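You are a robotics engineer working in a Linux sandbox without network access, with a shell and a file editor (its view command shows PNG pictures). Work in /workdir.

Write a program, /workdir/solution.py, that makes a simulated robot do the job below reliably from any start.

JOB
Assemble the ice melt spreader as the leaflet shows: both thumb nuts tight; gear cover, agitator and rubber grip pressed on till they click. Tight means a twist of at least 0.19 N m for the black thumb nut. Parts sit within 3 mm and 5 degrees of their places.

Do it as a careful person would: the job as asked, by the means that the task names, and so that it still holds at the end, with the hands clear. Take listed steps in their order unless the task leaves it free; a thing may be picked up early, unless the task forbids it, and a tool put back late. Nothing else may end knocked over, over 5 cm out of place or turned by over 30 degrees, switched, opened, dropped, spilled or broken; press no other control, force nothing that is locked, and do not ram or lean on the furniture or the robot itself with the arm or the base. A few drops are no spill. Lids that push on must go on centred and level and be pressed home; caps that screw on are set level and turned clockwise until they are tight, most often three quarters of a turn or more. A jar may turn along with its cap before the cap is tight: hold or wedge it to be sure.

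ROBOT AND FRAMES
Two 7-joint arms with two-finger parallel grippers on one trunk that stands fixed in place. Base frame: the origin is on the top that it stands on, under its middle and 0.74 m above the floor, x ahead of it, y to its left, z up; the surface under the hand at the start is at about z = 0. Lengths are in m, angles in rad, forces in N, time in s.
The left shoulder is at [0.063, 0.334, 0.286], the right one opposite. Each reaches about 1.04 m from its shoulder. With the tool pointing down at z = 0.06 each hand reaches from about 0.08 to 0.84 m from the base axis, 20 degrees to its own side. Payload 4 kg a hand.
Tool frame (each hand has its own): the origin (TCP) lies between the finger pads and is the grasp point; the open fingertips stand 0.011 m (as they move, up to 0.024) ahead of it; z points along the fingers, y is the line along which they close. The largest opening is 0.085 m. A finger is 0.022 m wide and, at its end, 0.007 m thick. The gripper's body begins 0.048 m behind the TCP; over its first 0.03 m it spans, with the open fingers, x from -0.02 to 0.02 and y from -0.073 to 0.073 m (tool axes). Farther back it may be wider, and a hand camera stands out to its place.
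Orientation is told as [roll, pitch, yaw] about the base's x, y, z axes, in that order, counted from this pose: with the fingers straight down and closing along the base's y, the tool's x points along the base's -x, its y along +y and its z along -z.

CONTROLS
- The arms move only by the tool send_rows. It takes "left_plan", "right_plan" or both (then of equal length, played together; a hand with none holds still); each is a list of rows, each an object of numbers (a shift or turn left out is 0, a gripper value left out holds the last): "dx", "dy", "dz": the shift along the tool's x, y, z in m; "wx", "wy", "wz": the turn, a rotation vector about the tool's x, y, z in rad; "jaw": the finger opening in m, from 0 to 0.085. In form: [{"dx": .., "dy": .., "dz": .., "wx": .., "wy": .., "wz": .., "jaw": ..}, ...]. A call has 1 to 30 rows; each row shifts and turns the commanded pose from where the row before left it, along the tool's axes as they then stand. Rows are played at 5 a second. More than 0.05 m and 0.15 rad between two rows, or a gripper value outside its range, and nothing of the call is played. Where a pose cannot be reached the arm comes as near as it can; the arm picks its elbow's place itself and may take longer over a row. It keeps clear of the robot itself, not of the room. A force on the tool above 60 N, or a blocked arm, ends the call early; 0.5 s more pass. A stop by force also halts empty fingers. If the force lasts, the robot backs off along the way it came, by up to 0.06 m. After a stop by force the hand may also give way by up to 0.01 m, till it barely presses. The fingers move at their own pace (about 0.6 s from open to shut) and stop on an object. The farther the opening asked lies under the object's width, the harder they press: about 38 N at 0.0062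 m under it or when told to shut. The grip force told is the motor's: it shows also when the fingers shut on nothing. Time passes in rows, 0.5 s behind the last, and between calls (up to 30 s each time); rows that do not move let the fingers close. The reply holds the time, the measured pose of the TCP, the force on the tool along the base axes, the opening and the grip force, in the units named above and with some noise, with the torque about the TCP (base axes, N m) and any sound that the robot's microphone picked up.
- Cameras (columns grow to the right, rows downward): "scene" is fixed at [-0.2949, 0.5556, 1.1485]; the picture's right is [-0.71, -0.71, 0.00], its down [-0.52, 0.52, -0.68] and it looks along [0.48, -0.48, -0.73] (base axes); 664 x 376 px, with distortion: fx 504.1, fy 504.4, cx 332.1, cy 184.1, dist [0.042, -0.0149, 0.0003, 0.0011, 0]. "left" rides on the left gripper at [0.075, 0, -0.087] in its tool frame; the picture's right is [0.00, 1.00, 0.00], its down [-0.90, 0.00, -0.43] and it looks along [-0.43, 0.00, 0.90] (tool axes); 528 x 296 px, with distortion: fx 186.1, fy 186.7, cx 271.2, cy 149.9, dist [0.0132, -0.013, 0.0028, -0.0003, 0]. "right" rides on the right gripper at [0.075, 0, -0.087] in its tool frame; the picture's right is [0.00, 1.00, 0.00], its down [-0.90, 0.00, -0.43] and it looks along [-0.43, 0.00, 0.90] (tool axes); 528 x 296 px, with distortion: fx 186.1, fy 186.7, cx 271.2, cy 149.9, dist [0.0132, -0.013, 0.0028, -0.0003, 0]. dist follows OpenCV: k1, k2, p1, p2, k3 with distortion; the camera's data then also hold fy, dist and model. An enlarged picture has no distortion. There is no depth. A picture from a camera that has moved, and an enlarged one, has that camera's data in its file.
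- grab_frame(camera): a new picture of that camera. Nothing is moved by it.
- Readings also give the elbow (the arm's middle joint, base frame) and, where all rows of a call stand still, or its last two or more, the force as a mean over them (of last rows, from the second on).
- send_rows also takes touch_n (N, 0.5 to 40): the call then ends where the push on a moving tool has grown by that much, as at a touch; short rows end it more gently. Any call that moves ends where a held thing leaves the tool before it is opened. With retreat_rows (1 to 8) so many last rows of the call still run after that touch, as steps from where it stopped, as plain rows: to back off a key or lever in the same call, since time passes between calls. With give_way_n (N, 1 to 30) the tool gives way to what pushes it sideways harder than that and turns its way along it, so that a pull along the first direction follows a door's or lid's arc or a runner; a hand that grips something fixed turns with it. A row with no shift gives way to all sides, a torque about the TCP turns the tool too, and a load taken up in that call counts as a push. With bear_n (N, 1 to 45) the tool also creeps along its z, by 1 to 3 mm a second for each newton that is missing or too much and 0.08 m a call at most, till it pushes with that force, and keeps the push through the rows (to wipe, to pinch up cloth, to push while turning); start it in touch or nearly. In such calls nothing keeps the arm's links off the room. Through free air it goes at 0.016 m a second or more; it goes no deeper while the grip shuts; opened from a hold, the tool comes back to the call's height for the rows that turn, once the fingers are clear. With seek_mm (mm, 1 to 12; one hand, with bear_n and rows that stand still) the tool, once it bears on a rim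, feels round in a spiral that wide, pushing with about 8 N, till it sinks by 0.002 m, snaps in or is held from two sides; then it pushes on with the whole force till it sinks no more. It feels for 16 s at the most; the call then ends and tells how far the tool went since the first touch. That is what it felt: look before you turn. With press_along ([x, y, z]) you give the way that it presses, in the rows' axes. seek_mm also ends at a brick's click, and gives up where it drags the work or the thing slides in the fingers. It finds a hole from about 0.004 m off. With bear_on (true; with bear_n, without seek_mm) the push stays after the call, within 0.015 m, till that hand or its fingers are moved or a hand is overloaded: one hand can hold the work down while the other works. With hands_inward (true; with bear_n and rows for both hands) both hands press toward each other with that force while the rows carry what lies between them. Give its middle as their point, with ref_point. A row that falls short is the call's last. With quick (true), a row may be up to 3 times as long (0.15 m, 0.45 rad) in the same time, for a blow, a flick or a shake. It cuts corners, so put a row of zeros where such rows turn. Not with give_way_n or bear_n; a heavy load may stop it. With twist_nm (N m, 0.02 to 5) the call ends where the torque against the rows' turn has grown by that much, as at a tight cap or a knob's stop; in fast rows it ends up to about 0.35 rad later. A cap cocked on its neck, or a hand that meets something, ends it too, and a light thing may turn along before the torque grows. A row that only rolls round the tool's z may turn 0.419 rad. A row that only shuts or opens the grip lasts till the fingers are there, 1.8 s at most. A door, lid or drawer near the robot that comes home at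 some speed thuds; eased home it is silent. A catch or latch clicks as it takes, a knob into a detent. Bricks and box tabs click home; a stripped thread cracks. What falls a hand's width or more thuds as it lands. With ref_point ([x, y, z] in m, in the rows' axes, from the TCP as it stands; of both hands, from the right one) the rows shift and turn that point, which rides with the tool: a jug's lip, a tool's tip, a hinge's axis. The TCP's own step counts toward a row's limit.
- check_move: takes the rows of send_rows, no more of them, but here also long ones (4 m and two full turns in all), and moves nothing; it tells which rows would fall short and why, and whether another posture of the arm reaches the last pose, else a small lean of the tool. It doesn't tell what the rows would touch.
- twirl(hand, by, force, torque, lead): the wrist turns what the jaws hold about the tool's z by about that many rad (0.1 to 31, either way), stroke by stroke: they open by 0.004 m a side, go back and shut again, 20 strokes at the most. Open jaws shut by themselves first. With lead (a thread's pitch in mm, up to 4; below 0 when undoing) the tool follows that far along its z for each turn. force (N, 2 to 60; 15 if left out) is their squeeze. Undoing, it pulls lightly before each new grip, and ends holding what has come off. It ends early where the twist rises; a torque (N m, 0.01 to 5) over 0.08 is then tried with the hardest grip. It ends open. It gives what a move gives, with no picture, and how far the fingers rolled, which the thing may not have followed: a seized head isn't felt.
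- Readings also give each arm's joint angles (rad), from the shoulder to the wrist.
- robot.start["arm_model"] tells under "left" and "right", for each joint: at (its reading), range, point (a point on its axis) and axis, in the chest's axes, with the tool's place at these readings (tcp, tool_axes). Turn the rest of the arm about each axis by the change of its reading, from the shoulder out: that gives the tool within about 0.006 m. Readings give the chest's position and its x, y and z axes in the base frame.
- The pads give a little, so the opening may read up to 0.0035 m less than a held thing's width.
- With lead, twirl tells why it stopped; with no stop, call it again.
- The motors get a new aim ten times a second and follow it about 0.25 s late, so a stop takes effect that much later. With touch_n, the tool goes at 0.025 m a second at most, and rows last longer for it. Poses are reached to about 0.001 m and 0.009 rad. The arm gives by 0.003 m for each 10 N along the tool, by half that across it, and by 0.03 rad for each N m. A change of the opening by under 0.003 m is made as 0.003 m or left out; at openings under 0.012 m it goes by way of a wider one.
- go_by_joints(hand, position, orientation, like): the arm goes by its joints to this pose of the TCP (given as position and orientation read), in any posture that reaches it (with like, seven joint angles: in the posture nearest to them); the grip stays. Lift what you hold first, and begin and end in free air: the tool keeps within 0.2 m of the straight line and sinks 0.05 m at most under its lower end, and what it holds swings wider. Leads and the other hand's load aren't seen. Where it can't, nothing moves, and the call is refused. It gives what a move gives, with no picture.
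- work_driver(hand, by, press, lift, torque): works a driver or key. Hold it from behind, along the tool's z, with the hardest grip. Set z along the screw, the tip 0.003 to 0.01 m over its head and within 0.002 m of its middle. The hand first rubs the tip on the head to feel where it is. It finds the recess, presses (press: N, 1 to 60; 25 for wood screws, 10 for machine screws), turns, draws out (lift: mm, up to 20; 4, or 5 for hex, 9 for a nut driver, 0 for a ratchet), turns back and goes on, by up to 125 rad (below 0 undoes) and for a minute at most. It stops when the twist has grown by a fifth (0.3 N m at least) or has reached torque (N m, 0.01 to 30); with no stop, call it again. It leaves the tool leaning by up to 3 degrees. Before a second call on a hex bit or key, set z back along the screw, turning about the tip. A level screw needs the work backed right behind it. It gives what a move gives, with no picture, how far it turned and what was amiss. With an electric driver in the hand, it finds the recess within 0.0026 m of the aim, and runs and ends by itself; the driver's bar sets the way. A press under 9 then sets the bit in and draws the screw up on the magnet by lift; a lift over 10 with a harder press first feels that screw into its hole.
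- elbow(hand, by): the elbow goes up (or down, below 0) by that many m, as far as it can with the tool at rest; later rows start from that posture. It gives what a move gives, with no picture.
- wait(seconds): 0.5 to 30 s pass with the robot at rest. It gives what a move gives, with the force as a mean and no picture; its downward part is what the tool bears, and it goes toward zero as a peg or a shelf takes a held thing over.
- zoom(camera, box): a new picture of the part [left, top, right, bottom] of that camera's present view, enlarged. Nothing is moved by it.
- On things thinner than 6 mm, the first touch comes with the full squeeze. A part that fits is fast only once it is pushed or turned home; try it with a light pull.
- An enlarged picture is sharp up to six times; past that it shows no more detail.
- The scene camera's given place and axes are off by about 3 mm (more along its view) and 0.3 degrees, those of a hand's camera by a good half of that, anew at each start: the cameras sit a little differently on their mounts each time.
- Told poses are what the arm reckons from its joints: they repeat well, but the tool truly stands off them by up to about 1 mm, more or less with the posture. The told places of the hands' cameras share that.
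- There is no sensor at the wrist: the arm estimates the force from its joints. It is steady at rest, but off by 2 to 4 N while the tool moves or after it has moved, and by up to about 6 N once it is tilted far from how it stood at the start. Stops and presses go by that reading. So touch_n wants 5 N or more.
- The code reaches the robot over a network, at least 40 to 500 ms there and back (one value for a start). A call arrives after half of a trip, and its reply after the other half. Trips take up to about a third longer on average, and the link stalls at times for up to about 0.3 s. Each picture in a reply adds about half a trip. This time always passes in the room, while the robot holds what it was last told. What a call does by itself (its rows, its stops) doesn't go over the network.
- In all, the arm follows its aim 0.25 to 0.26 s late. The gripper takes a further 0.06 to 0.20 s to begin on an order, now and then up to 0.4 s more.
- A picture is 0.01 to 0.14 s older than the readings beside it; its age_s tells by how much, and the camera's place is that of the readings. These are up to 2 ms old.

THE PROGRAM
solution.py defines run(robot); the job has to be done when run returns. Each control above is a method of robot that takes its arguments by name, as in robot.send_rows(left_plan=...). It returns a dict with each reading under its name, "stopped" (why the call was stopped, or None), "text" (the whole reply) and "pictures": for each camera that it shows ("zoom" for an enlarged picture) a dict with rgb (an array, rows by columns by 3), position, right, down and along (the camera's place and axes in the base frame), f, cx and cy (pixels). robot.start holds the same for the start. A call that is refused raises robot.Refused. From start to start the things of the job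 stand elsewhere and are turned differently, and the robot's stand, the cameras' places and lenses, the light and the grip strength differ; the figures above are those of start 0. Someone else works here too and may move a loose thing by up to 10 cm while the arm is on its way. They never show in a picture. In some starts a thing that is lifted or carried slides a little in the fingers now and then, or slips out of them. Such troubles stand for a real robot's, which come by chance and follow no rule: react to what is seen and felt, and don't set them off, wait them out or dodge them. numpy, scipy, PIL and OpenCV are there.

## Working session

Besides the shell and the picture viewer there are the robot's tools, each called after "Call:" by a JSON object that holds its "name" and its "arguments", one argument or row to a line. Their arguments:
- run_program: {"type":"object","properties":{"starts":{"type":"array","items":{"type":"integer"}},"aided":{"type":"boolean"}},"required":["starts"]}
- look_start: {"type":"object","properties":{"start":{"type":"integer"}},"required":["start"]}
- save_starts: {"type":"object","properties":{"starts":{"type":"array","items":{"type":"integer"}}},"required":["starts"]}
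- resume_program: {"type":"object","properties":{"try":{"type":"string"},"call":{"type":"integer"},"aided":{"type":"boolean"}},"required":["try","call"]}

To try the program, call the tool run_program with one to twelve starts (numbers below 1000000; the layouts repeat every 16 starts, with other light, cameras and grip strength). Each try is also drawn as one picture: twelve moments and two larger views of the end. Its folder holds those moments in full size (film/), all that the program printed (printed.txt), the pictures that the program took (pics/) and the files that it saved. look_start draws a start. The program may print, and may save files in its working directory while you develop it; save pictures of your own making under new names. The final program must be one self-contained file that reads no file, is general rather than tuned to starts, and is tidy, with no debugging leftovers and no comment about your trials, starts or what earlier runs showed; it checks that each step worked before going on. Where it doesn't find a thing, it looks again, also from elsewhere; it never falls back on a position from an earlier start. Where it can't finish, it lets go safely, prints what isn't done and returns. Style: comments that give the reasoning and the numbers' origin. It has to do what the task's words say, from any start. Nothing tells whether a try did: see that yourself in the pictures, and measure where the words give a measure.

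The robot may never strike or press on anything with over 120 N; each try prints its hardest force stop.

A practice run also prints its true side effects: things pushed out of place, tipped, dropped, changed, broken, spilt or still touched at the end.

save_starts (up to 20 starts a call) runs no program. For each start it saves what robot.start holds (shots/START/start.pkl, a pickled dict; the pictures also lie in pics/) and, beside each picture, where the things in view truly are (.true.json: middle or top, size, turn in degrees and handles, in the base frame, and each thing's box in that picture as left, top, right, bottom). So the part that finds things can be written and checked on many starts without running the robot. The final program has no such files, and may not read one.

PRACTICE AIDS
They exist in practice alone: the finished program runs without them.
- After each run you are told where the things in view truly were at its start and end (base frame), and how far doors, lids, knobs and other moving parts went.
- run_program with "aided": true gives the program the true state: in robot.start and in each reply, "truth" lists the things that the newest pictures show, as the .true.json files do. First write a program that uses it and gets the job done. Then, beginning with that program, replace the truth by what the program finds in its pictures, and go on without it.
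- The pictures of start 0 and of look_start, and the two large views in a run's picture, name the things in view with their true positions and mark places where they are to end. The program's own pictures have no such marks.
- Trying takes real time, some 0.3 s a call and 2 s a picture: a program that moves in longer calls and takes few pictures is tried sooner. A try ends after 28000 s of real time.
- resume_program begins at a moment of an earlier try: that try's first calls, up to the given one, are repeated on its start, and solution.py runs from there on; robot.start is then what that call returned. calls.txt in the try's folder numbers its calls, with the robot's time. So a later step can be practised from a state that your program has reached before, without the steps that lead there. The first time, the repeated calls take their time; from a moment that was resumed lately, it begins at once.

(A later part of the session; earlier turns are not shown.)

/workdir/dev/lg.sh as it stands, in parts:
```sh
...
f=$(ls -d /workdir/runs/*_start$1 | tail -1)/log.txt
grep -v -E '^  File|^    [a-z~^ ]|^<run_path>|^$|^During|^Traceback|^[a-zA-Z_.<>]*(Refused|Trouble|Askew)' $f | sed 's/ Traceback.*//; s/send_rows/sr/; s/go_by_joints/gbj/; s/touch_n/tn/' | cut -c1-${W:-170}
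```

```bash
cd /workdir && cat src/i_steps.py
```

```text
# ---------------------------------------------------------------- taking a part and putting it in

DITHER = [np.array([np.cos(2.4 * i), np.sin(2.4 * i), 0]) * 0.4 * MM * np.sqrt(max(i - 1, 0)) for i in range(14)]
PITCH = 1.25 * MM   # the studs are M8
TIGHT = 0.28        # N m: the 0.19 asked for, and twice the noise in the mean of five readings


class Bench(Planner):
    """The assembling of the spreader."""

    def __init__(self, robot):
        super().__init__(robot)
        self.busy = self.hands[0]       # the hand that has worked last

    # -- measuring the assembly

    def fit_body(self, views, radius=5 * MM, without=None):
        """Finds the assembly anew in close views. The table's height is free, as each posture errs."""
        others = [(part.shape, part.pose) for part in (*(hand.held for hand in self.hands), without) if part]
        freedom = np.array([3 * MM, 3 * MM, 0.5 * MM, 0.002, 0.002, 0.03])
        level = upright(*self.body.pose[:2, 3], heading(self.body.pose))
        shape = self.assembly(without)
        share, T = locate(views, shape, level, freedom, lambda T: T @ shift(z=0.06), radius,
                          np.array([0, -1, 1]) * radius / 0.1, others)
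        note('body', share, T, level, views, shape, others)  # DEV
        if support(views[-2:], shape, T, others)[0] < SURE:
            self.body.lose()
            raise Trouble('the spreader body is not where it was')
        self.set_body(T)

    def look_at_body(self, hand, point):
        """A picture of the whole assembly, and a closer one of the place around point."""
        outline = apply(self.body.pose, self.assembly().outline())
        return [hand.look(outline, 5 * MM), hand.look(point, 30 * MM)]

    def fit_spindle(self, views):
        """The spindle stands loose in its bushing, so its lean is measured for itself."""
        spindle = self.parts[0]
        others = [(self.assembly(spindle), self.body.pose)]
        others += [(hand.held.shape, hand.held.pose) for hand in self.hands if hand.held]
        pivot = self.body.pose @ shift(z=30 * MM)
        fits = []
        for x, y in grid(0.05, 0.025)[:, :2] if len(self.mounted()) < 3 else [(0, 0)]:
            guess = nudge(self.body.pose @ spindle.seat, (0, 0, 0, x, y, 0), pivot)
            T = refine(views, spindle.shape, guess, (0.2 * MM, 0.2 * MM, 0.3 * MM, 0.02, 0.02, 0), pivot, others)
            fits.append((support(views, spindle.shape, T, others)[0], T))
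        share, T = max(fits, key=lambda fit: fit[0])
        note('spindle', share, T, self.body.pose @ spindle.seat, views, spindle.shape, others, (0, 0, 0.117))  # DEV
        if share > SURE:
            spindle.pose, spindle.fitted = T, inv(self.body.pose) @ T

    # -- taking

    def fit_part(self, part, views, radius):
        spins = np.array([0, -1, 1]) * radius / 0.08 if part.period or isinstance(part, Grip) else (0.0,)
        others = self.around(part, part.centre())
        share, T = locate(views, part.shape, part.pose, part.freedom, part.fit_frame, radius, spins, others)
        note(part.name, share, T, part.pose, views, part.shape, others)  # DEV
        if support(views[-1:], part.shape, T, others)[0] < SURE:
            part.lose()
            raise Trouble(f'the {part.name} is not where it was')
        part.pose = T
        # From afar, the two ends of these parts look much alike.
        if isinstance(part, (Cover, Grip)) and radius > 3 * MM:
            other, T = locate(views, part.shape, spun(T, np.pi, part.centre()), part.freedom, part.fit_frame, 4 * MM, (0.0,), others)
            say(f'  flip {share:.2f} {other:.2f}', against(part, part.pose))  # DEV
            if other > share + 0.02:
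                part.pose = T
                raise Trouble(f'the {part.name} lies the other way round')

    def grip(self, hand, part, grasp):
        """Goes down on a part, looking at it from three heights, and shuts the fingers on it."""
        hand.travel(raised(part.pose @ grasp.pose, HOVER), [part.pose @ grasp.pose])
        views = []
        for height, radius in ((HOVER, 14 * MM), (0.035, 4 * MM), (0.0, 2 * MM)):
            if height == HOVER:
                hand.jaws(grasp.opening)
            elif height > 0:
                hand.reach(raised(part.pose @ grasp.pose, height))
            else:
                hand.reach(part.pose @ grasp.pose, step=4 * MM, within=0.8 * MM)
            views = views[-1:] + [hand.look(apply(part.pose, part.outline), radius + 4 * MM)]
            self.fit_part(part, views, radius)
        hand.jaws(max(grasp.width - 9 * MM, 0))
        say(f'width {hand.width / MM:.1f} of {grasp.width / MM:.1f}')  # DEV
        if not hand.jaw + 1.2 * MM < hand.width < grasp.width + 3 * MM:
            part.lose()
            raise Trouble(f'the {part.name} is not between the fingers')

    def take(self, hand, part, grasp):
        """Grips a part and finds how it sits in the fingers."""
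        self.grip(hand, part, grasp)
        # The fingers bring what they grip to their middle, and it still stands as high as before.
        hold = inv(hand.tool) @ part.pose
        part.pose = hand.tool @ shift(y=-(hold @ grasp.pose)[1, 3]) @ hold
        hand.held, hand.hold, hand.grasp, part.fitted = part, inv(hand.tool) @ part.pose, grasp, None
        views = [hand.look(apply(part.pose, part.outline), 5 * MM)]
        T = refine(views, hand.held_shape(), part.pose, (1 * MM, 1 * MM, 0.1 * MM, 0.01, 0.01, 0.05), part.fit_frame(part.pose),
                   self.around(part, part.centre()))
        note('gripped', support(views, hand.held_shape(), T, self.around(part, part.centre()))[0], T, part.pose, views, hand.held_shape(), self.around(part, part.centre()), axes=hand.tool)  # DEV
        hand.hold = hand.first_hold = inv(hand.tool) @ T

    def lift(self, hand):
        hand.move(raised(hand.aim, 0.02), step=5 * MM)
        hand.move(raised(hand.aim, HOVER - 0.02))

    def fit_hold(self, hand, views=()):
        """Measures how the part sits in the fingers. One camera cannot tell a shift along its line of
        sight, so the fit keeps to the hold known so far unless the part has plainly slid or swung down."""
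        part = hand.held
        hand.settle()
        known, shape = hand.tool @ hand.first_hold, hand.held_shape()
        views = [hand.look(apply(known, part.outline), 10 * MM), *views]
        others = [(self.assembly(), self.body.pose)]
        pads = hand.tool @ shift(z=fingertip(hand.width) - 5 * MM)
        frame = shift(*pads[:3, 3])
        freedom = (0.3 * MM, 0.3 * MM, 1.5 * MM, 0.02, 0.02, 0.04)
        down = unit(pads[2, 1] * pads[:3, 1] - UP)
        swings = [nudge(known, (0, 0, 0, 0, angle, 0), pads) for angle in np.arange(-7, 8) * 3 * DEG]
        slid = sweep(views[:1], shape, swings, np.arange(-8, 22)[:, None] * MM * down, 1.5 * MM, others)
        fits = [refine(views, shape, T, freedom, frame, others) for _, T in [(0, known)] + slid]
        shares = [support(views, shape, T, others)[0] for T in fits]
        best = int(np.argmax(np.array(shares) + 0.05 * (np.arange(len(fits)) == 0)))
        note('hold' + ' SLID' * (best > 0), shares[best], fits[best], known, views, shape, others, axes=hand.tool)  # DEV
        if shares[best] < SURE:
            raise Askew(f'the {part.name} is askew in the fingers')
        part.pose, hand.hold = fits[best], inv(hand.tool) @ fits[best]
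        if best > 0:
            hand.first_hold = hand.hold

    # -- putting in

    def target(self, part, seat):
        """The point on the assembly that the part meets first."""
        return apply(self.body.pose, seat[:3, 3] + part.guides[0] * UP + 24 * MM * UP * (part.name == 'gear cover'))

    def viewpoint(self, hand, part, seat):
        """A pose near the one over the seat from which the camera sees past the part in the hand."""
        over = raised(self.body.pose @ seat @ inv(hand.hold), self.over_seat(part, seat))
        spot = self.target(part, seat)
        ring = spot + grid(12 * MM, 4 * MM)
        toward = unit((spot - hand.camera(over, hand.width).eye) * (1, 1, 0))
        across = np.cross(UP, toward)
        options = []
        for ahead, side, up in itertools.product((0, 0.02, 0.04, 0.06, 0.08), (0, -0.03, 0.03), (0.005, 0.03, 0.06)):
            T = shift(*(ahead * toward + side * across + up * UP)) @ over
            seen = hand.camera(T, hand.width, hand.load()).clear(ring).mean()
            options.append((0.3 * (1 - seen) + ahead + 1.5 * abs(side) + up, T))
        for _, T in sorted(options, key=lambda option: option[0]):
            q = hand.arm.solve(T, 0.15)
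            if q is not None and hand.clearance(q, hand.width, load=(part, hand.hold)) > 4 * MM:
                return T
        raise Trouble(f'there is no room to look at the place of the {part.name}')

    def bring(self, hand, part, seat):
        """Carries the part to a little above its first guide, measuring both on the way."""
        hand.travel(self.viewpoint(hand, part, seat), [self.body.pose @ seat @ inv(hand.hold)])
        self.fit_hold(hand)
        views = self.look_at_body(hand, self.target(part, seat))
        self.fit_body(views, 12 * MM)
        if part.on_spindle:
            self.fit_spindle(views)
        hand.reach(raised(self.body.pose @ seat @ inv(hand.hold), self.over_seat(part, seat)))
        if self.over_seat(part, seat) > part.guides[0] + 0.03:
            hand.reach(raised(self.body.pose @ seat @ inv(hand.hold), part.guides[0] + 0.02))
        views += self.look_at_body(hand, self.target(part, seat))
        self.fit_body(views, 2 * MM)
        if part.on_spindle:
            self.fit_spindle(views)

    def sight(self, hand):
        """Measures the assembly and the part in the same pictures, so that the camera's errors drop out."""
        part = hand.held
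        hand.settle()
        views = [hand.look(apply(self.body.pose, self.assembly().outline()), 5 * MM),
                 hand.look(apply(part.pose, part.outline), 20 * MM)]
        self.fit_body(views, 2 * MM)
        self.fit_hold(hand, views)

    def height(self, hand, seat):
        """How far the part in the hand is above its seat."""
        return hand.held.pose[2, 3] - (self.body.pose @ seat)[2, 3]

    def lower(self, hand, depth, force=6, step=1.5 * MM):
        """Goes down by depth or till the part touches. Tells whether it touched."""
        return bool(hand.move(raised(hand.aim, -depth), step=step, touch_n=force)['stopped'])

    def goal(self, part, seat, guide):
        """The part's pose where it meets this guide; the first may be the top of the leaning spindle."""
        T = raised(self.body.pose @ seat, guide)
        if part.on_spindle and guide == part.guides[0]:
            T[:2, 3] = apply(self.parts[0].pose, (0, 0, 117 * MM))[:2]
        return T

    def show(self, hand, part, seat, guide, label):  # DEV
        G = self.goal(part, seat, guide); B = self.body.pose[:3, :3]  # DEV
        say(f'{label} h {self.height(hand, seat) / MM:.1f} off {f1(((part.pose - G)[:3, 3] @ B)[:2])} rot {f1(rotvec(part.pose @ inv(G)) @ B, 1 / DEG)}')  # DEV

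    def pass_guide(self, hand, part, seat, guide):
        """Brings the part past a guide. Where it lands on it, it is lifted and tried a little aside."""
        for attempt, aside in enumerate(DITHER):
            goal = shift(*aside) @ self.goal(part, seat, guide)
            hand.reach(raised(goal, 2.5 * MM) @ inv(hand.hold), step=3 * MM, point=hand.hold[:3, 3], within=0.4 * MM)
            touched = self.lower(hand, 2.5 * MM + min(4.5 * MM, guide), step=0.8 * MM)
            self.show(hand, part, seat, guide, f'  {guide / MM:.0f} ' + ('touch' if touched else 'free'))  # DEV
            # A nut does not slip over its stud: its thread starts at the very top.
            if isinstance(part, Nut) or self.height(hand, seat) < guide - 2.5 * MM:
                return
            if attempt % 3 == 0:
                self.sight(hand)
                self.show(hand, part, seat, guide, '  seen')  # DEV
        raise Trouble(f'the {part.name} does not go on')

    def put_in(self, hand, part, seat):
        """Threads the part over its guides."""
        self.bring(hand, part, seat)
        hand.clicked = False
        for guide in part.guides:
            if self.height(hand, seat) > guide + 0.03:
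                self.lower(hand, self.height(hand, seat) - guide - 8 * MM, step=3 * MM)
                self.sight(hand)
                self.show(hand, part, seat, guide, '  seen')  # DEV
            self.pass_guide(hand, part, seat, guide)

    def put_home(self, hand, part, seat):
        """Brings the part down onto its seat, presses or screws it fast, and lets go."""
        if self.height(hand, seat) > 0.025:
            hand.move(raised(self.body.pose @ seat, 15 * MM) @ inv(hand.hold), step=3 * MM, touch_n=6)
        if not isinstance(part, Nut):
            self.lower(hand, self.height(hand, seat) + 5 * MM)
            self.show(hand, part, seat, 0, 'seat')  # DEV
        for force in (20, 34) if part.clicks else ():
            if not hand.clicked:
                self.lower(hand, self.height(hand, seat) + 0.014, force)
                hand.move(hand.tool, still=1)
                self.show(hand, part, seat, 0, f"pressed {force} {hand.clicked}")  # DEV
        hand.held, part.fitted = None, inv(self.body.pose) @ part.pose
        if isinstance(part, Nut):
            self.screw_down(hand, part)
        else:
            hand.jaws(hand.width + 7 * MM)
        self.back_off(hand)

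    def back_off(self, hand):
        hand.move(raised(hand.aim, 0.01), step=5 * MM)
        hand.move(raised(hand.aim, 0.05))

    def measure(self, hand, part, seat):
        """Finds a part that has been let go at or somewhat above its seat. Gives its offset from that."""
        views = self.look_at_body(hand, part.centre())
        self.fit_body(views, without=part)
        others, goal = [(self.assembly(part), self.body.pose)], self.body.pose @ seat
        spins = [spun(goal, angle, goal[:3, 3]) for angle in np.arange(-3, 4) * 4 * DEG * part.stands]
        guesses = sweep(views, part.shape, spins, np.arange(0, part.guides[0] + 3 * MM, MM)[:, None] * UP, 1.5 * MM, others, 2)
        fits = [refine(views, part.shape, T, (0.7 * MM, 0.7 * MM, 2 * MM, 0.03, 0.03, 0.1), part.fit_frame(T), others)
                for _, T in [(0, goal)] + guesses]
        share, T = max(((support(views, part.shape, T, others)[0] + 0.03 * (T is fits[0]), T) for T in fits), key=FIRST)
        note('check', share, T, goal, views, part.shape, others, axes=self.body.pose)  # DEV
        if share < SURE:
            part.fitted = None
            part.lose()
            raise Trouble(f'the {part.name} is not at its place')
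        part.pose, part.fitted = T, inv(self.body.pose) @ T
        return (T - goal)[:3, 3], rotvec(T @ inv(goal))

    # -- the thumb nuts

    def screw_down(self, hand, nut):
        """Runs the nut down its stud, some six turns, and tightens it."""
        for _ in range(8):
            # With this light squeeze the fingers slip on a seated nut before they could turn the body along.
            reply = hand.call('twirl', hand=hand.name, by=14, force=12, torque=0.08, lead=PITCH / MM)
            hand.aim = hand.tool
            hand.jaws(nut.width + 14 * MM)
            # The fingers are centred on the nut anew, with the wrist in the middle of its range.
            hand.move(hand.aim @ turn(z=-hand.q[6] * hand.arm.signs[6]))
            height = self.measure(hand, nut, nut.seat)[0][2]
            say(f"twirled {reply['fingers rolled']:.1f} {str(reply['stopped'])[:40]} h {height / MM:.1f}")  # DEV
            if height > nut.guides[0] + 2 * MM:
                raise Trouble(f'the {nut.name} has not caught its thread')
            axis = raised(self.body.pose @ nut.seat, max(height, 0))[:3, 3]
            hand.reach(upright(*axis[:2], heading(hand.aim @ DOWN), axis[2]) @ pinch(0, nut.width, nut.tips + 1), within=0.6 * MM)
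            if height < (2 * MM if reply['stopped'] else 0.5 * MM) and self.tighten(hand, nut):
                return
        raise Trouble(f'the {nut.name} does not get tight')

    def tighten(self, hand, nut):
        """Turns the nut on with the hardest grip, and tells whether the twist has reached TIGHT.

        The twist is read at rest between small steps, as it is too noisy while the arm moves. Left to
        itself the body turns along at about 0.25 N m, so the hand also bears down on it by 3 mm (10 N)."""

        def step(sink):
            hand.move(raised(hand.aim, -sink) @ turn(z=0.03), still=4)
            return hand.twist

        idle, twists = np.mean([step(0) for _ in range(8)]), []
        hand.jaws(0)
        if hand.width < nut.width - 5 * MM:
            raise Trouble(f'the {nut.name} is not between the fingers')
        hand.move(raised(hand.aim, -3 * MM), step=1.5 * MM)
        # The pads bite only on the rising flanks of the nut's 12 lobes; 52 steps pass three of those.
        while len(twists) < 52 and np.sum(twists[-5:]) < 5 * TIGHT:
            twists.append(step(0.05 * MM) - idle)
        say(f'idle {idle:.2f} twists', f1(twists, 1, 2), f'Fz {hand.force[2]:.0f}')  # DEV
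        hand.move(raised(hand.aim, 3 * MM), step=1.5 * MM)
        hand.jaws(nut.width + 14 * MM)
        return np.sum(twists[-5:]) >= 5 * TIGHT

    # -- the whole job

    def set_down(self, hand, T):
        """Puts the part in the hand down on the table at the pose T."""
        part = hand.held
        hand.travel(raised(T @ inv(hand.hold), HOVER), [T @ inv(hand.hold)])
        with contextlib.suppress(Askew):
            self.fit_hold(hand)
        hand.reach(raised(T @ inv(hand.hold), 15 * MM))
        self.lower(hand, 30 * MM)
        part.pose, hand.held = part.lying(part.pose), None
        hand.jaws(hand.width + 16 * MM)
        hand.move(raised(hand.aim, HOVER))

    def put_aside(self, hand):
        """Frees a hand of its part, on whatever free spot it reaches."""
        self.passages.clear()
        grasp = hand.grasp._replace(pose=inv(hand.hold))
        for options in filter(None, self.put_downs(hand.held, [(0, hand, grasp)])):
            return self.set_down(hand, options[0][-1])
        raise Trouble(f'there is no room to put the {hand.held.name} down')

    def push_body(self, hand, grasp, T):
        self.grip(hand, self.body, grasp)
        hand.move(T @ inv(self.body.pose) @ hand.aim, step=4 * MM, touch_n=20)
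        self.set_body(hand.tool @ inv(grasp.pose))
        hand.jaws(grasp.opening)
        self.lift(hand)
        self.fit_body(self.look_at_body(hand, self.body.centre()), 12 * MM)

    def fetch(self, part):
        """Takes a part up with the hand and the grasp that put it in best."""
        self.passages.clear()
        cost, hand, grasp = self.plan(part, part.pose)
        # Setting a part down and taking it anew is worth it where the hand would lean far.
        detour = cost > AWKWARD and (self.detour(part, EASY) or self.detour(part, min(cost - 1, 9)))
        if detour:
            self.busy, grasp, T = detour
            say(f'== {part.name}: detour by {self.busy.name}, tilt {np.degrees(lean(part.pose @ grasp.pose @ DOWN)):.0f} cost {cost:.1f} to {f1(T[:2, 3], n=0)}')  # DEV
            self.take(self.busy, part, grasp)
            self.lift(self.busy)
            self.set_down(self.busy, T)
            self.passages.clear()
            cost, hand, grasp = self.plan(part, part.pose)
        if hand is None:
            raise Trouble(f'no hand can bring the {part.name} to its place')
        say(f'== {part.name}: {hand.name}, tilt {np.degrees(lean(part.pose @ grasp.pose @ DOWN)):.0f} cost {cost:.1f}')  # DEV
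        self.busy = hand
        self.take(hand, part, grasp)

    def install(self, part):
        """One attempt at a part, from wherever it is: on the table, in a hand, or not quite in its place."""
        self.find([self.body, part])
        push = None if self.mounted() or self.busy.held or self.body.pushed else self.better_stand()
        if push:
            self.busy = push[0]
            self.push_body(*push)
            self.body.pushed = True
        # A part that is on but not home is only pressed on, since pulling at it would lift the body.
        threaded = part.clicks and part.fitted is not None and part.fitted[2, 3] < part.seat[2, 3] + part.guides[0] - 3 * MM
        if not self.busy.held:
            self.fetch(part)
        hand = self.busy
        cost, seat = self.best_seat(hand, part, hand.grasp)
        if threaded:
            seat = min(part.seats(), key=lambda seat: norm(rotvec(inv(self.body.pose @ seat) @ part.pose)))
        elif cost == np.inf:
            raise Askew(f'the {part.name} cannot be put in as it is held')
        else:
            self.lift(hand)
            self.put_in(hand, part, seat)
        self.put_home(hand, part, seat)
        offset, turned = self.measure(hand, part, seat)
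        say(f'checked {f1(offset)} rot {f1(turned, 1 / DEG)}')  # DEV
        if norm(offset) > 2.5 * MM or (part.period and abs(turned[2]) > 4 * DEG):
            raise Trouble(f'the {part.name} is not home')
        if part.clicks and not hand.clicked:
            raise Trouble(f'the {part.name} has not clicked')
        part.fitted = seat
        if part is self.parts[0]:
            part.set_shape(spindle_shape(teeth=False))
        hand.jaws(WIDE)

    def rise(self, hand):
        """Takes a hand straight up out of its work, letting go of all but a part that it carries."""
        hand.settle()
        hand.aim = hand.tool
        if not hand.held:
            hand.jaws(hand.width + 8 * MM)
        for _ in range(8):
            if hand.clearance(hand.q, hand.width, load=hand.held and (hand.held, hand.hold)) > 0.04 and hand.tool[2, 3] > 0.2:
                break
            if hand.arm.solve(raised(hand.aim, 0.04), 0.05) is not None:
                hand.move(raised(hand.aim, 0.04), step=0.01)
        if not hand.held:
            hand.jaws(WIDE)

    def fit(self, part):
        """Gets a part into its place; after each mishap it goes on from what is then seen."""
        trouble = None
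        for attempt in range(9):
            try:
                if trouble:
                    self.rise(self.busy)
                    self.mishaps[self.busy, part] += 0.4
                    if self.busy.held and (isinstance(trouble, Askew) or attempt % 2 == 0):
                        self.put_aside(self.busy)
                return self.install(part)
            except Trouble as found:
                trouble = found
                print(f'Mishap: {trouble}.')
                log('MISHAP', trouble, traceback.format_exc())  # DEV
        raise trouble

    def withdraw(self):
        """Leaves the hands empty and clear of the work."""
        with contextlib.suppress(Trouble):
            self.rise(self.busy)
            if self.busy.held:
                self.put_aside(self.busy)
                self.rise(self.busy)


def run(robot):
    bench = Bench(robot)
    STATE['bench'] = bench; load_truth(robot)  # DEV
    left = list(bench.parts)
    try:
        bench.find_leaflet()
        bench.search(bench.missing(), apply(bench.leaflet.pose, (-0.35, 0, 0)))
        while left:
            bench.fit(left[0])
            left.pop(0)
    except Trouble as trouble:
        print(f'Given up, as {trouble}. Not fitted: {", ".join(part.name for part in left)}.')
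    else:
        print('The spreader is assembled.')
    bench.withdraw()
```

```bash
cd /workdir && ls runs | tail -20; for d in runs/034_start*; do echo $d; grep -E '^(==|seat|pressed|checked|MISHAP)' $d/log.txt | cut -c1-90 | sed 's/Traceback.*//' | awk '/^==/{printf "\n%s |", $0; next} {printf " %s |", $0}' | sed 's/ off [-0-9. ]*rot [-0-9. ]*|/|/g; s/, tilt/ t/; s/cost/c/' | cut -c1-210; done
```

```text
023_start34
024_start34
025_start34
026_start57
027_start34
027_start57
028_start34
029_start34
031_start116
031_start119
032_start15
033_start15
034_start207
034_start208
034_start211
034_start220
035_start11
035_start2
035_start9
036_start211
runs/034_start207

== gear spindle: right t 15 c 1.3 | seat h 1.5| checked 0.1 0.0 2.4 rot 0.1 -0.2 0.1 |
== gear crank: right t 1 c 1.3 | seat h 2.2| checked 0.7 -0.2 1.4 rot -0.1 -0.9 -0.5 |
== gear cover: detour by right t 15 c 6.1 to 394 84 |
== gear cover: right t 20 c 1.1 | seat h 1.8| pressed 20 True h 0.1| checked 0.1 0.3 0.3 rot 0.9 -0.3 0.1 |
== spinner disc: left t 15 c 2.5 | seat h -0.2| checked 0.6 -0.0 0.5 rot 0.0 -0.1 2.4 |
== hopper deck: left t 15 c 2.2 | seat h 0.2| checked -0.7 -0.5 -0.1 rot 0.5 -0.0 0.0 |
== black thumb nut: right t 0 c 1.2 | checked -1.0 0.0 -1.0 rot -0.0 1.5 -0.1 |
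== black thumb nut: detour by right t 15 c inf to 400 40 |
== black thumb nut: right t 0 c 1.0 | checked 0.5 0.5 0.5 rot 1.5 0.7 0.2 |
== flow disc: right t 0 c 0.7 | seat h 0.7| checked 0.5 -1.3 -0.6 rot -0.7 -0.9 1.3 |
== agitator: right t 0 c 0.1 | seat h 2.3| pressed 20 True h 0.6| checked -0.7 0.4 2.5 rot -0.4 -1.6 -0.1 | MISHAP the agitator is not home  |
== agitator: right t 2 c 0.5 | seat h 1.9| checked -0.4 0.4 2.3 rot -1.0 -1.6 0.1 |
== rubber grip: left t 35 c 0.9 | seat h 6.9| pressed 20 True h 1.3| checked 0.9 1.2 0.1 rot 0.3 -1.7 0.2 |
== hopper: right t 0 c 0.2 | seat h 0.7| checked -0.0 -0.4 1.2 rot 0.1 0.3 0.0 |
== lump sieve: left t 0 c 1.4 | seat h -0.7| checked -0.6 -0.9 -0.7 rot -0.1 0.0 -0.3 |
runs/034_start208

== gear spindle: left t 0 c 0.2 | seat h -0.8| checked 0.4 1.1 4.1 rot -0.1 0.0 -0.1 | MISHAP the gear spindle is not home  |
== gear spindle: left t 0 c 0.7 | seat h 3.3| checked 0.4 1.3 4.2 rot -0.2 0.1 -0.2 | MISHAP the gear spindle is not home  |
== gear spindle: left t 0 c 1.1 | seat h 2.8| checked 0.3 1.3 3.9 rot -0.2 0.1 -0.0 | MISHAP the gear spindle is not home  |
== gear spindle: right t 15 c 1.3 | seat h 1.7| checked 0.7 0.3 1.6 rot 0.0 0.2 0.1 |
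== gear crank: detour by left t 9 c inf to 276 148 |
== gear crank: right t 1 c 3.0 | seat h 2.0| checked 0.0 0.1 2.1 rot 1.2 0.1 -0.4 |
== gear cover: left t 28 c 1.9 | MISHAP the gear cover has slipped out  | MISHAP the gear cover is not to be found  |
== gear cover: right t 20 c 2.3 | seat h 1.8| pressed 20 True h -0.0| checked 0.0 0.3 0.1 rot -0.1 0.0 -0.3 |
== spinner disc: right t 0 c 1.3 | seat h -0.3| checked 0.8 -0.2 -0.3 rot 0.2 -0.5 0.1 |
== hopper deck: left t 0 c 0.2 | seat h 0.3| checked 0.0 -0.5 -0.2 rot -0.2 0.1 -0.3 |
== black thumb nut: left t 0 c 1.2 | checked 0.2 0.1 1.1 rot -0.3 -1.1 -0.0 |
== black thumb nut: detour by left t 30 c inf to 440 40 |
== black thumb nut: left t 0 c 1.5 | checked 0.4 -0.1 1.4 rot 0.2 -2.5 -0.2 |
== flow disc: left t 0 c 0.8 | seat h -0.9| checked -0.2 -1.3 -1.9 rot -0.7 1.2 3.6 |
== agitator: left t 0 c 0.3 | seat h 2.3| pressed 20 True h 1.0| checked -0.3 0.4 0.6 rot -1.1 -1.9 0.1 |
== rubber grip: detour by left t 10 c inf to 443 41 | MISHAP the rubber grip has slipped out  |
== rubber grip: right t 45 c 1.5 | seat h 71.8| pressed 20 False h 1.6| pressed 34 True h 0.0| checked 0.6 0.6 0.1 rot 0.3 -0.5 0.0 |
== hopper: right t 0 c 0.1 | seat h -1.4| checked 0.8 -0.3 -0.1 rot -0.2 0.0 -0.0 |
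== lump sieve: right t 15 c 1.1 | seat h -1.0| checked 0.3 0.2 -0.4 rot -0.1 -0.3 3.4 |
runs/034_start211

== gear spindle: left t 0 c 0.4 | seat h 0.3| checked -0.3 -0.4 2.0 rot -0.1 -0.2 0.2 |
== gear crank: left t 0 c 1.1 | seat h 2.3| checked 0.8 0.2 1.3 rot -0.8 -0.1 0.2 |
== gear cover: right t 28 c 1.3 | seat h 1.6| pressed 20 False h 1.4| pressed 34 True h -0.5| checked -0.2 -0.3 0.3 rot 0.3 0.2 0.1 |
== spinner disc: left t 15 c 1.4 | MISHAP the spinner disc is not where it was  |
== spinner disc: left t 0 c 1.4 | seat h -0.4| checked -0.1 0.6 -0.2 rot -0.6 0.2 -0.3 |
== hopper deck: left t 0 c 0.4 | seat h 0.0| checked 0.4 -0.8 0.0 rot 0.3 -0.5 0.1 |
== black thumb nut: left t 0 c 1.3 | checked -0.0 -0.3 1.1 rot -0.7 -2.0 -0.0 |
== black thumb nut: right t 0 c 2.2 | checked 1.0 -0.1 1.4 rot -1.7 -1.5 0.1 |
== flow disc: right t 15 c 2.2 | MISHAP the right arm refused go_by_joints: it found no way there; nothing moved  | MISHAP the right arm refused go_by_joints: it found no way there; nothing moved  | MISHAP the 
runs/034_start220

== gear spindle: left t 0 c 0.3 | seat h 0.4| checked 0.9 -1.0 3.5 rot -0.0 0.2 -0.1 | MISHAP the gear spindle is not home  |
== gear spindle: left t 0 c 0.4 | seat h 3.1| checked 0.4 -0.8 3.7 rot 0.0 0.2 -0.0 | MISHAP the gear spindle is not home  |
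== gear spindle: right t 0 c 0.7 | seat h 2.0| checked -0.5 -0.4 2.9 rot -0.2 -0.2 0.1 | MISHAP the gear spindle is not home  |
== gear spindle: left t 0 c 0.8 | seat h 2.4| checked 0.4 -0.9 3.5 rot -0.0 0.2 0.0 | MISHAP the gear spindle is not home  |
== gear spindle: right t 0 c 1.1 | seat h 2.2| checked -0.7 -0.2 2.5 rot -0.2 -0.2 0.2 | MISHAP the gear spindle is not home  |
== gear spindle: left t 0 c 1.2 | seat h 2.8| checked 0.3 -0.8 3.4 rot -0.0 0.2 0.0 | MISHAP the gear spindle is not home  |
== gear spindle: right t 0 c 1.5 | seat h 1.5| checked -0.4 -0.3 2.5 rot -0.2 -0.2 0.1 | MISHAP the gear spindle is not home  |
== gear spindle: left t 0 c 1.6 | seat h 3.2| checked 0.4 -0.8 3.2 rot -0.1 0.1 0.1 | MISHAP the gear spindle is not home  |
== gear spindle: right t 0 c 1.9 | seat h 2.0| checked -0.6 -0.1 2.4 rot -0.3 -0.2 0.0 |
== gear crank: detour by right t 12 c inf to 680 -218 | MISHAP the gear crank is not where it was  |
== gear crank: detour by right t 11 c 3.9 to 610 -206 |
== gear crank: right t 1 c 2.5 | MISHAP the gear crank has slipped out  | MISHAP the gear crank is not to be found  |
== gear crank: detour by right t 11 c 3.7 to 405 -312 | MISHAP the gear crank is not where it was  | MISHAP the gear crank is not to be found  | MISHAP the gear crank is not to be found  |
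== gear crank: detour by left t 29 c 6.3 to 323 -346 | MISHAP the gear crank is not where it was  |
== gear crank: detour by right t 3 c 6.7 to 372 -276 | MISHAP the gear crank is not where it was  |
== gear crank: detour by left t 29 c 6.7 to 323 -346 | MISHAP the gear crank is not where it was  |
```

```bash
cd /workdir && cat runs/03[1-5]_start*/log.txt | grep -E '^  (body|spindle|crank|cover|disc|deck|nut|agitator|grip|hopper|sieve|holder|rest) 0\.[5-9]' | awk '{e=($3=="err")?sqrt($4*$4+$5*$5):-1; ok=(e>=0&&e<8)?"T":(e<0?"?":"F"); print $1, ok, $2}' | sort | awk '{k=$1" "$2; a[k]=a[k]" "$3} END{for(k in a) print k, a[k]}' | sort | cut -c1-200; grep -h SLID runs/03[1-4]_start*/log.txt | cut -c1-100
```

```text
agitator ?  0.77 0.93
agitator F  0.50 0.52 0.60
agitator T  0.63 0.78 0.79 0.84 0.84 0.84 0.86 0.87 0.90 0.95
body T  0.80 0.86 0.88 0.89
cover F  0.92
cover T  0.82 0.86 0.88 0.89 0.90 0.90 0.91 0.92
crank F  0.50 0.51 0.51 0.52 0.52 0.52 0.53 0.53 0.53 0.54 0.55 0.55 0.56 0.57 0.57 0.57 0.59 0.59 0.59 0.61 0.61 0.61 0.61 0.64 0.64 0.64 0.64 0.65 0.66 0.66 0.66 0.69
crank T  0.65 0.78 0.82 0.84
deck T  0.85 0.85 0.88 0.89 0.89 0.90 0.91 0.94 0.97
disc F  0.94
disc T  0.82 0.85 0.86 0.87 0.89 0.89 0.92 0.92 0.93 0.93 0.94 0.94 0.96 0.96 0.96 0.97 0.97 0.97
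grip F  0.87 0.94
grip T  0.79 0.85 0.86 0.87 0.87 0.88 0.88 0.94
holder ?  0.94
holder T  0.91 0.95 0.96
hopper ?  0.84 0.88
hopper T  0.76 0.77 0.85 0.86 0.86 0.86 0.89 0.90 0.91
nut F  0.54
nut T  0.61 0.64 0.64 0.67 0.70 0.70 0.72 0.72 0.73 0.74 0.74 0.75 0.76 0.77 0.78 0.78 0.78 0.78 0.80 0.81 0.82
rest T  0.85 0.85 0.86 0.88 0.88 0.89 0.90 0.90 0.90 0.90 0.92 0.92 0.92 0.93 0.95
sieve T  0.51 0.74 0.75 0.79 0.80 0.84 0.85 0.85 0.86 0.90
spindle T  0.86 0.91 0.92 0.92
n162 hold SLID s0.86 d -5.5 -0.3 4.9 r 0.1 -7.4 -0.3
n164 hold SLID s0.83 d 5.5 -0.2 -5.2 r 1.4 7.8 1.3
```

```bash
cd /workdir && cat dev/tail6.py dev/show.py dev/off.py; cat dev/tail3.py
```

```text
def run(robot):
    b = Bench(robot); STATE['bench'] = b; load_truth(robot); seed(b, STATE['truth0'])
    rng = np.random.default_rng(int(abs(b.body.pose[0, 3]) * 1e4))
    def truth(hand, part):
        r = robot.grab_frame(camera=hand.name); ts = [t for t in r['truth'] if t['name'] == part.name]
        r = robot.grab_frame(camera='scene'); ts += [t for t in r['truth'] if t['name'] == part.name]
        return min(ts, key=lambda t: norm(np.array(t['centre'])[:2] - part.centre()[:2]), default=None)
    for part in b.parts[::-1]:
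        for k in range(4 if part.stands and part is not b.parts[0] else 1):
            b.passages.clear()
            takes = [(g.cost * rng.random() + rng.random() + b.take_cost(h, part, part.pose, g), h, g) for g in part.grasps() for h in b.hands if g.cost < 2.2]
            c, hand, g = min(takes, key=FIRST)
            if c == np.inf: break
            try:
                T = part.pose @ g.pose
                hand.travel(raised(T, HOVER), [T]); hand.jaws(g.opening); hand.move(T, step=0.02); hand.jaws(max(g.width - 9 * MM, 0))
                H = rng.uniform(0.09, 0.24); a = rng.uniform(0, 6.3); d = np.array([np.cos(a), np.sin(a), 0]) * 0.03
                hand.move(shift(*-d) @ raised(T, H))
                D = inv(hand.aim)[:3, :3] @ d / 2
                rows = [dict(dx=D[0], dy=D[1], dz=D[2]) for i in range(5)]; rows[0]['jaw'] = hand.width + 3 * MM
                hand.call('send_rows', **{hand.name + '_plan': rows}); hand.aim = hand.tool
                hand.jaws(WIDE); hand.call('wait', seconds=2)
                t = truth(hand, part)
                say('DROP', part.name, 'H %.0f tilt %.0f' % (H / MM, lean(T @ DOWN) / DEG), t and ('-> tilt %s z %.0f moved %.0f' % (t.get('tilt'), t['centre'][2] / MM, norm(np.array(t['centre'])[:2] - part.centre()[:2]) / MM)))
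                if t is None: break
                if t.get('tilt', 0) > 3 or abs(t['centre'][2] - part.centre()[2]) > 0.003:
                    v = hand.look(np.array(t['centre']), 0.07); note('drop ' + part.name, 0, np.eye(4), np.eye(4), [v], Shape(), []); part.pose = None; break
                part.pose = truth_pose(t)
            except Trouble as e:
                say('trouble', e); break
# show.py rundir cols scale n1[:view] n2 ... : draws the fits noted in a run
import pickle,glob,sys,os
for _f in sorted(glob.glob('/workdir/src/[a-y]_*.py')): exec(compile(open(_f).read(),_f,'exec'))
def unpack(p):
    if isinstance(p,list): return Group([(unpack(m),T) for m,T in p])
    s=Shape(); s.__dict__.update(p); s.tags=[None]*len(s.points); return s
def load_note(d,n):
    N=pickle.load(open(f'{d}/n{n}.pkl','rb')); V=[]
    for v in N['views']:
        T=v['pose']; pic=dict(right=T[:3,0],down=T[:3,1],along=T[:3,2],position=T[:3,3],rgb=cv2.imdecode(v['rgb'],1),f=v['f'],cx=v['centre'][0]+.5,cy=v['centre'][1]+.5)
        V.append(View(pic,T,[(unpack(s),t) for s,t in v['screens']]))
    N['views']=V; N['shape']=unpack(N['shape']); N['others']=[(unpack(s),t) for s,t in N['others']]
    return N
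def draw(v,items,others=(),k=1,g=0.7,label=''):
    im=cv2.resize((255*(v.rgb[:,:,::-1]/255.)**g).astype(np.uint8),(int(528*k),int(296*k)),interpolation=cv2.INTER_CUBIC if k>=1 else cv2.INTER_AREA)
    kk=k*528/v.size[0]
    for sh,T in items:
        p,px,n=v.edges(sh,T,others)
        if len(p)==0: continue
        off,st=v.nearest_edges(px,n,2.5)
        for q,o,s in zip(px,off,st):
            good=s>EDGE_FLOOR and abs(o)<max(1,0.5*MM/v.pixel(T[:3,3]))
            cv2.circle(im,tuple(np.round(((q+0.5)*kk-0.5)*16).astype(int)),int(16*0.55*k**0.5),(0,255,0) if good else (0,0,255),-1,cv2.LINE_AA,4)
    cv2.putText(im,label,(3,12),0,0.42,(0,255,255),1)
    return im
def sheet(ims,cols,out='/tmp/a.png'):
    ims=list(ims)
    while len(ims)%cols: ims.append(ims[0]*0)
    cv2.imwrite(out,np.vstack([np.hstack(ims[i:i+cols]) for i in range(0,len(ims),cols)]))
def rundir(a):
    return a if '/' in a else sorted(glob.glob('/workdir/runs/*_start'+a))[-1]
if __name__=='__main__' and len(sys.argv)>4:
    d=rundir(sys.argv[1]); ims=[]
    for a in sys.argv[4:]:
        n,_,i=a.partition(':'); N=load_note(d,n)
        for v in ([N['views'][int(i)]] if i else N['views']):
            ims.append(draw(v,[] if os.environ.get('RAW') else [(N['shape'],N['T'])],N['others'],float(sys.argv[3]),label=f"n{n} {N['label']}"))
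    sheet(ims,int(sys.argv[2]))
# offline: planning on the saved starts
import pickle,glob,sys,os,json,time
os.chdir('/tmp')
for _f in sorted(glob.glob('/workdir/src/[a-y]_*.py'))+['/workdir/dev/hooks.py']: exec(compile(open(_f).read(),_f,'exec'))
class Fake:
    Refused=KeyError
    def __init__(s,n): s.start=pickle.load(open(f'/workdir/shots/{n}/start.pkl','rb'))
def truths(n):
    out=[]
    for c in ('scene','left','right'):
        for t in json.load(open(f'/workdir/shots/{n}/pics/000_{c}.true.json'))['things']:
            if not any(u['name']==t['name'] and u['centre']==t['centre'] for u in out): out.append(t)
    extra={4:[dict(name='agitator',centre=[0.045,-0.157,0.009],yaw=-93.0)]}.get(n,[])
    m=96+n+16*(n<4)
    for c in ('scene','left','right') if n<16 else []:
        for t in json.load(open(f'/workdir/shots/{m}/pics/000_{c}.true.json'))['things']+extra:
            if not any(u['name']==t['name'] and norm(np.array(u['centre'])-t['centre'])<0.01 for u in out): out.append(t)
    return out
def bench_at(n):
    b=Bench(Fake(n)); seed(b,truths(n)); return b
class Sim(Fake):
    """kinematic stand-in: moves succeed, pictures are not taken"""
    def attach(s,b):
        s.b=b; s.state={h.name:dict(q=h.q.copy(),T=h.tool.copy(),w=.085) for h in b.hands}; s.t=0; s.n=0; s.worst=(1,'')
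    def reply(s,stopped=None):
        r=dict(t=s.t,stopped=stopped); s.n+=1
        for n,st in s.state.items():
            r.update({n+'_position':st['T'][:3,3],n+'_orientation':Rotation.from_matrix((st['T']@DOWN)[:3,:3]).as_euler('xyz'),n+'_joint angles':st['q'],n+'_width':st['w'],n+'_ft_force':[0,0,0],n+'_torque':[0,0,0]})
        return r
    def wait(s,seconds): return s.reply()
    def twirl(s,**k): return dict(s.reply(),text='',**{'fingers rolled':3})
    def go_by_joints(s,hand,position,orientation,like):
        st=s.state[hand]; st['q']=np.array(like); st['T']=pose(Rotation.from_euler('xyz',orientation).as_matrix(),position)@DOWN
        return s.reply()
    def send_rows(s,**k):
        h=[h for h in s.b.hands if h.name+'_plan' in k][0]; st=s.state[h.name]
        for row in k[h.name+'_plan']:
            T=st['T']@shift(*[row.get(a,0) for a in ('dx','dy','dz')])@turn(*[row.get(a,0) for a in ('wx','wy','wz')])
            q=h.arm.solve(T,0.0)
            if q is None or np.abs(q-st['q']).max()>1.2: print('SHORT',h.name,f1(st['q'],1,2),[f.name for f in traceback.extract_stack()[-5:-2]],end=' '); return s.reply()
            st['q'],st['T']=q,T
            if 'jaw' in row: st['w']=row['jaw']+(0.009 if row['jaw']<st['w']-0.015 and T[2,3]<0.11 and h.jaw<0.062 and s.b.__dict__.get('closing') else 0)
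        return s.reply()
def sim_at(n):
    r=Sim(n); b=Bench(r); seed(b,truths(n)); r.attach(b); return b

def run(robot):
    b = restore(robot, '034_start211', 505)
    L, R = b.hands; part = R.held
    R.first_hold = R.hold; R.jaw = R.width - 0.009
    seat = b.best_seat(R, part, Grasp(inv(R.hold), part.width, 0, True))[1]
    T = b.viewpoint(R, part, seat); q = R.arm.solve(T)
    print('L', f1(L.q, 1, 2), 'R', f1(R.q, 1, 2), 'goal', f1(q, 1, 2), f1(T[:3, 3], n=0))
    old = Hand.follow
    def follow(h, path):
        for p in path: print(h.name, 'path', f1(p, 1, 2), f1(h.arm.forward(p)[0][:3, 3], n=0), 'gap %.0f' % (gap(h.balls(p, h.width)[1], h.other.balls(h.other.q, WIDE)[1]) / MM))
        print('now gap %.0f' % (gap(R.balls(R.q, R.width)[1], L.balls(L.q, WIDE)[1]) / MM))
        try: old(h, path)
        except Trouble as e:
            print(e, 'aim', f1(h.aim[:3, 3], n=0)); goal = h.aim; h.aim = h.tool
            D = inv(h.tool) @ goal
            r = robot.check_move(**{h.name + '_plan': [dict(zip(('dx', 'dy', 'dz', 'wx', 'wy', 'wz'), np.r_[D[:3, 3], rotvec(D)].tolist()))]}); print(r['text'][:600])
            raise
    Hand.follow = follow
    try: R.travel(T, [b.body.pose @ seat @ inv(R.hold)])
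    except Trouble: pass
    robot.grab_frame(camera='scene')
```

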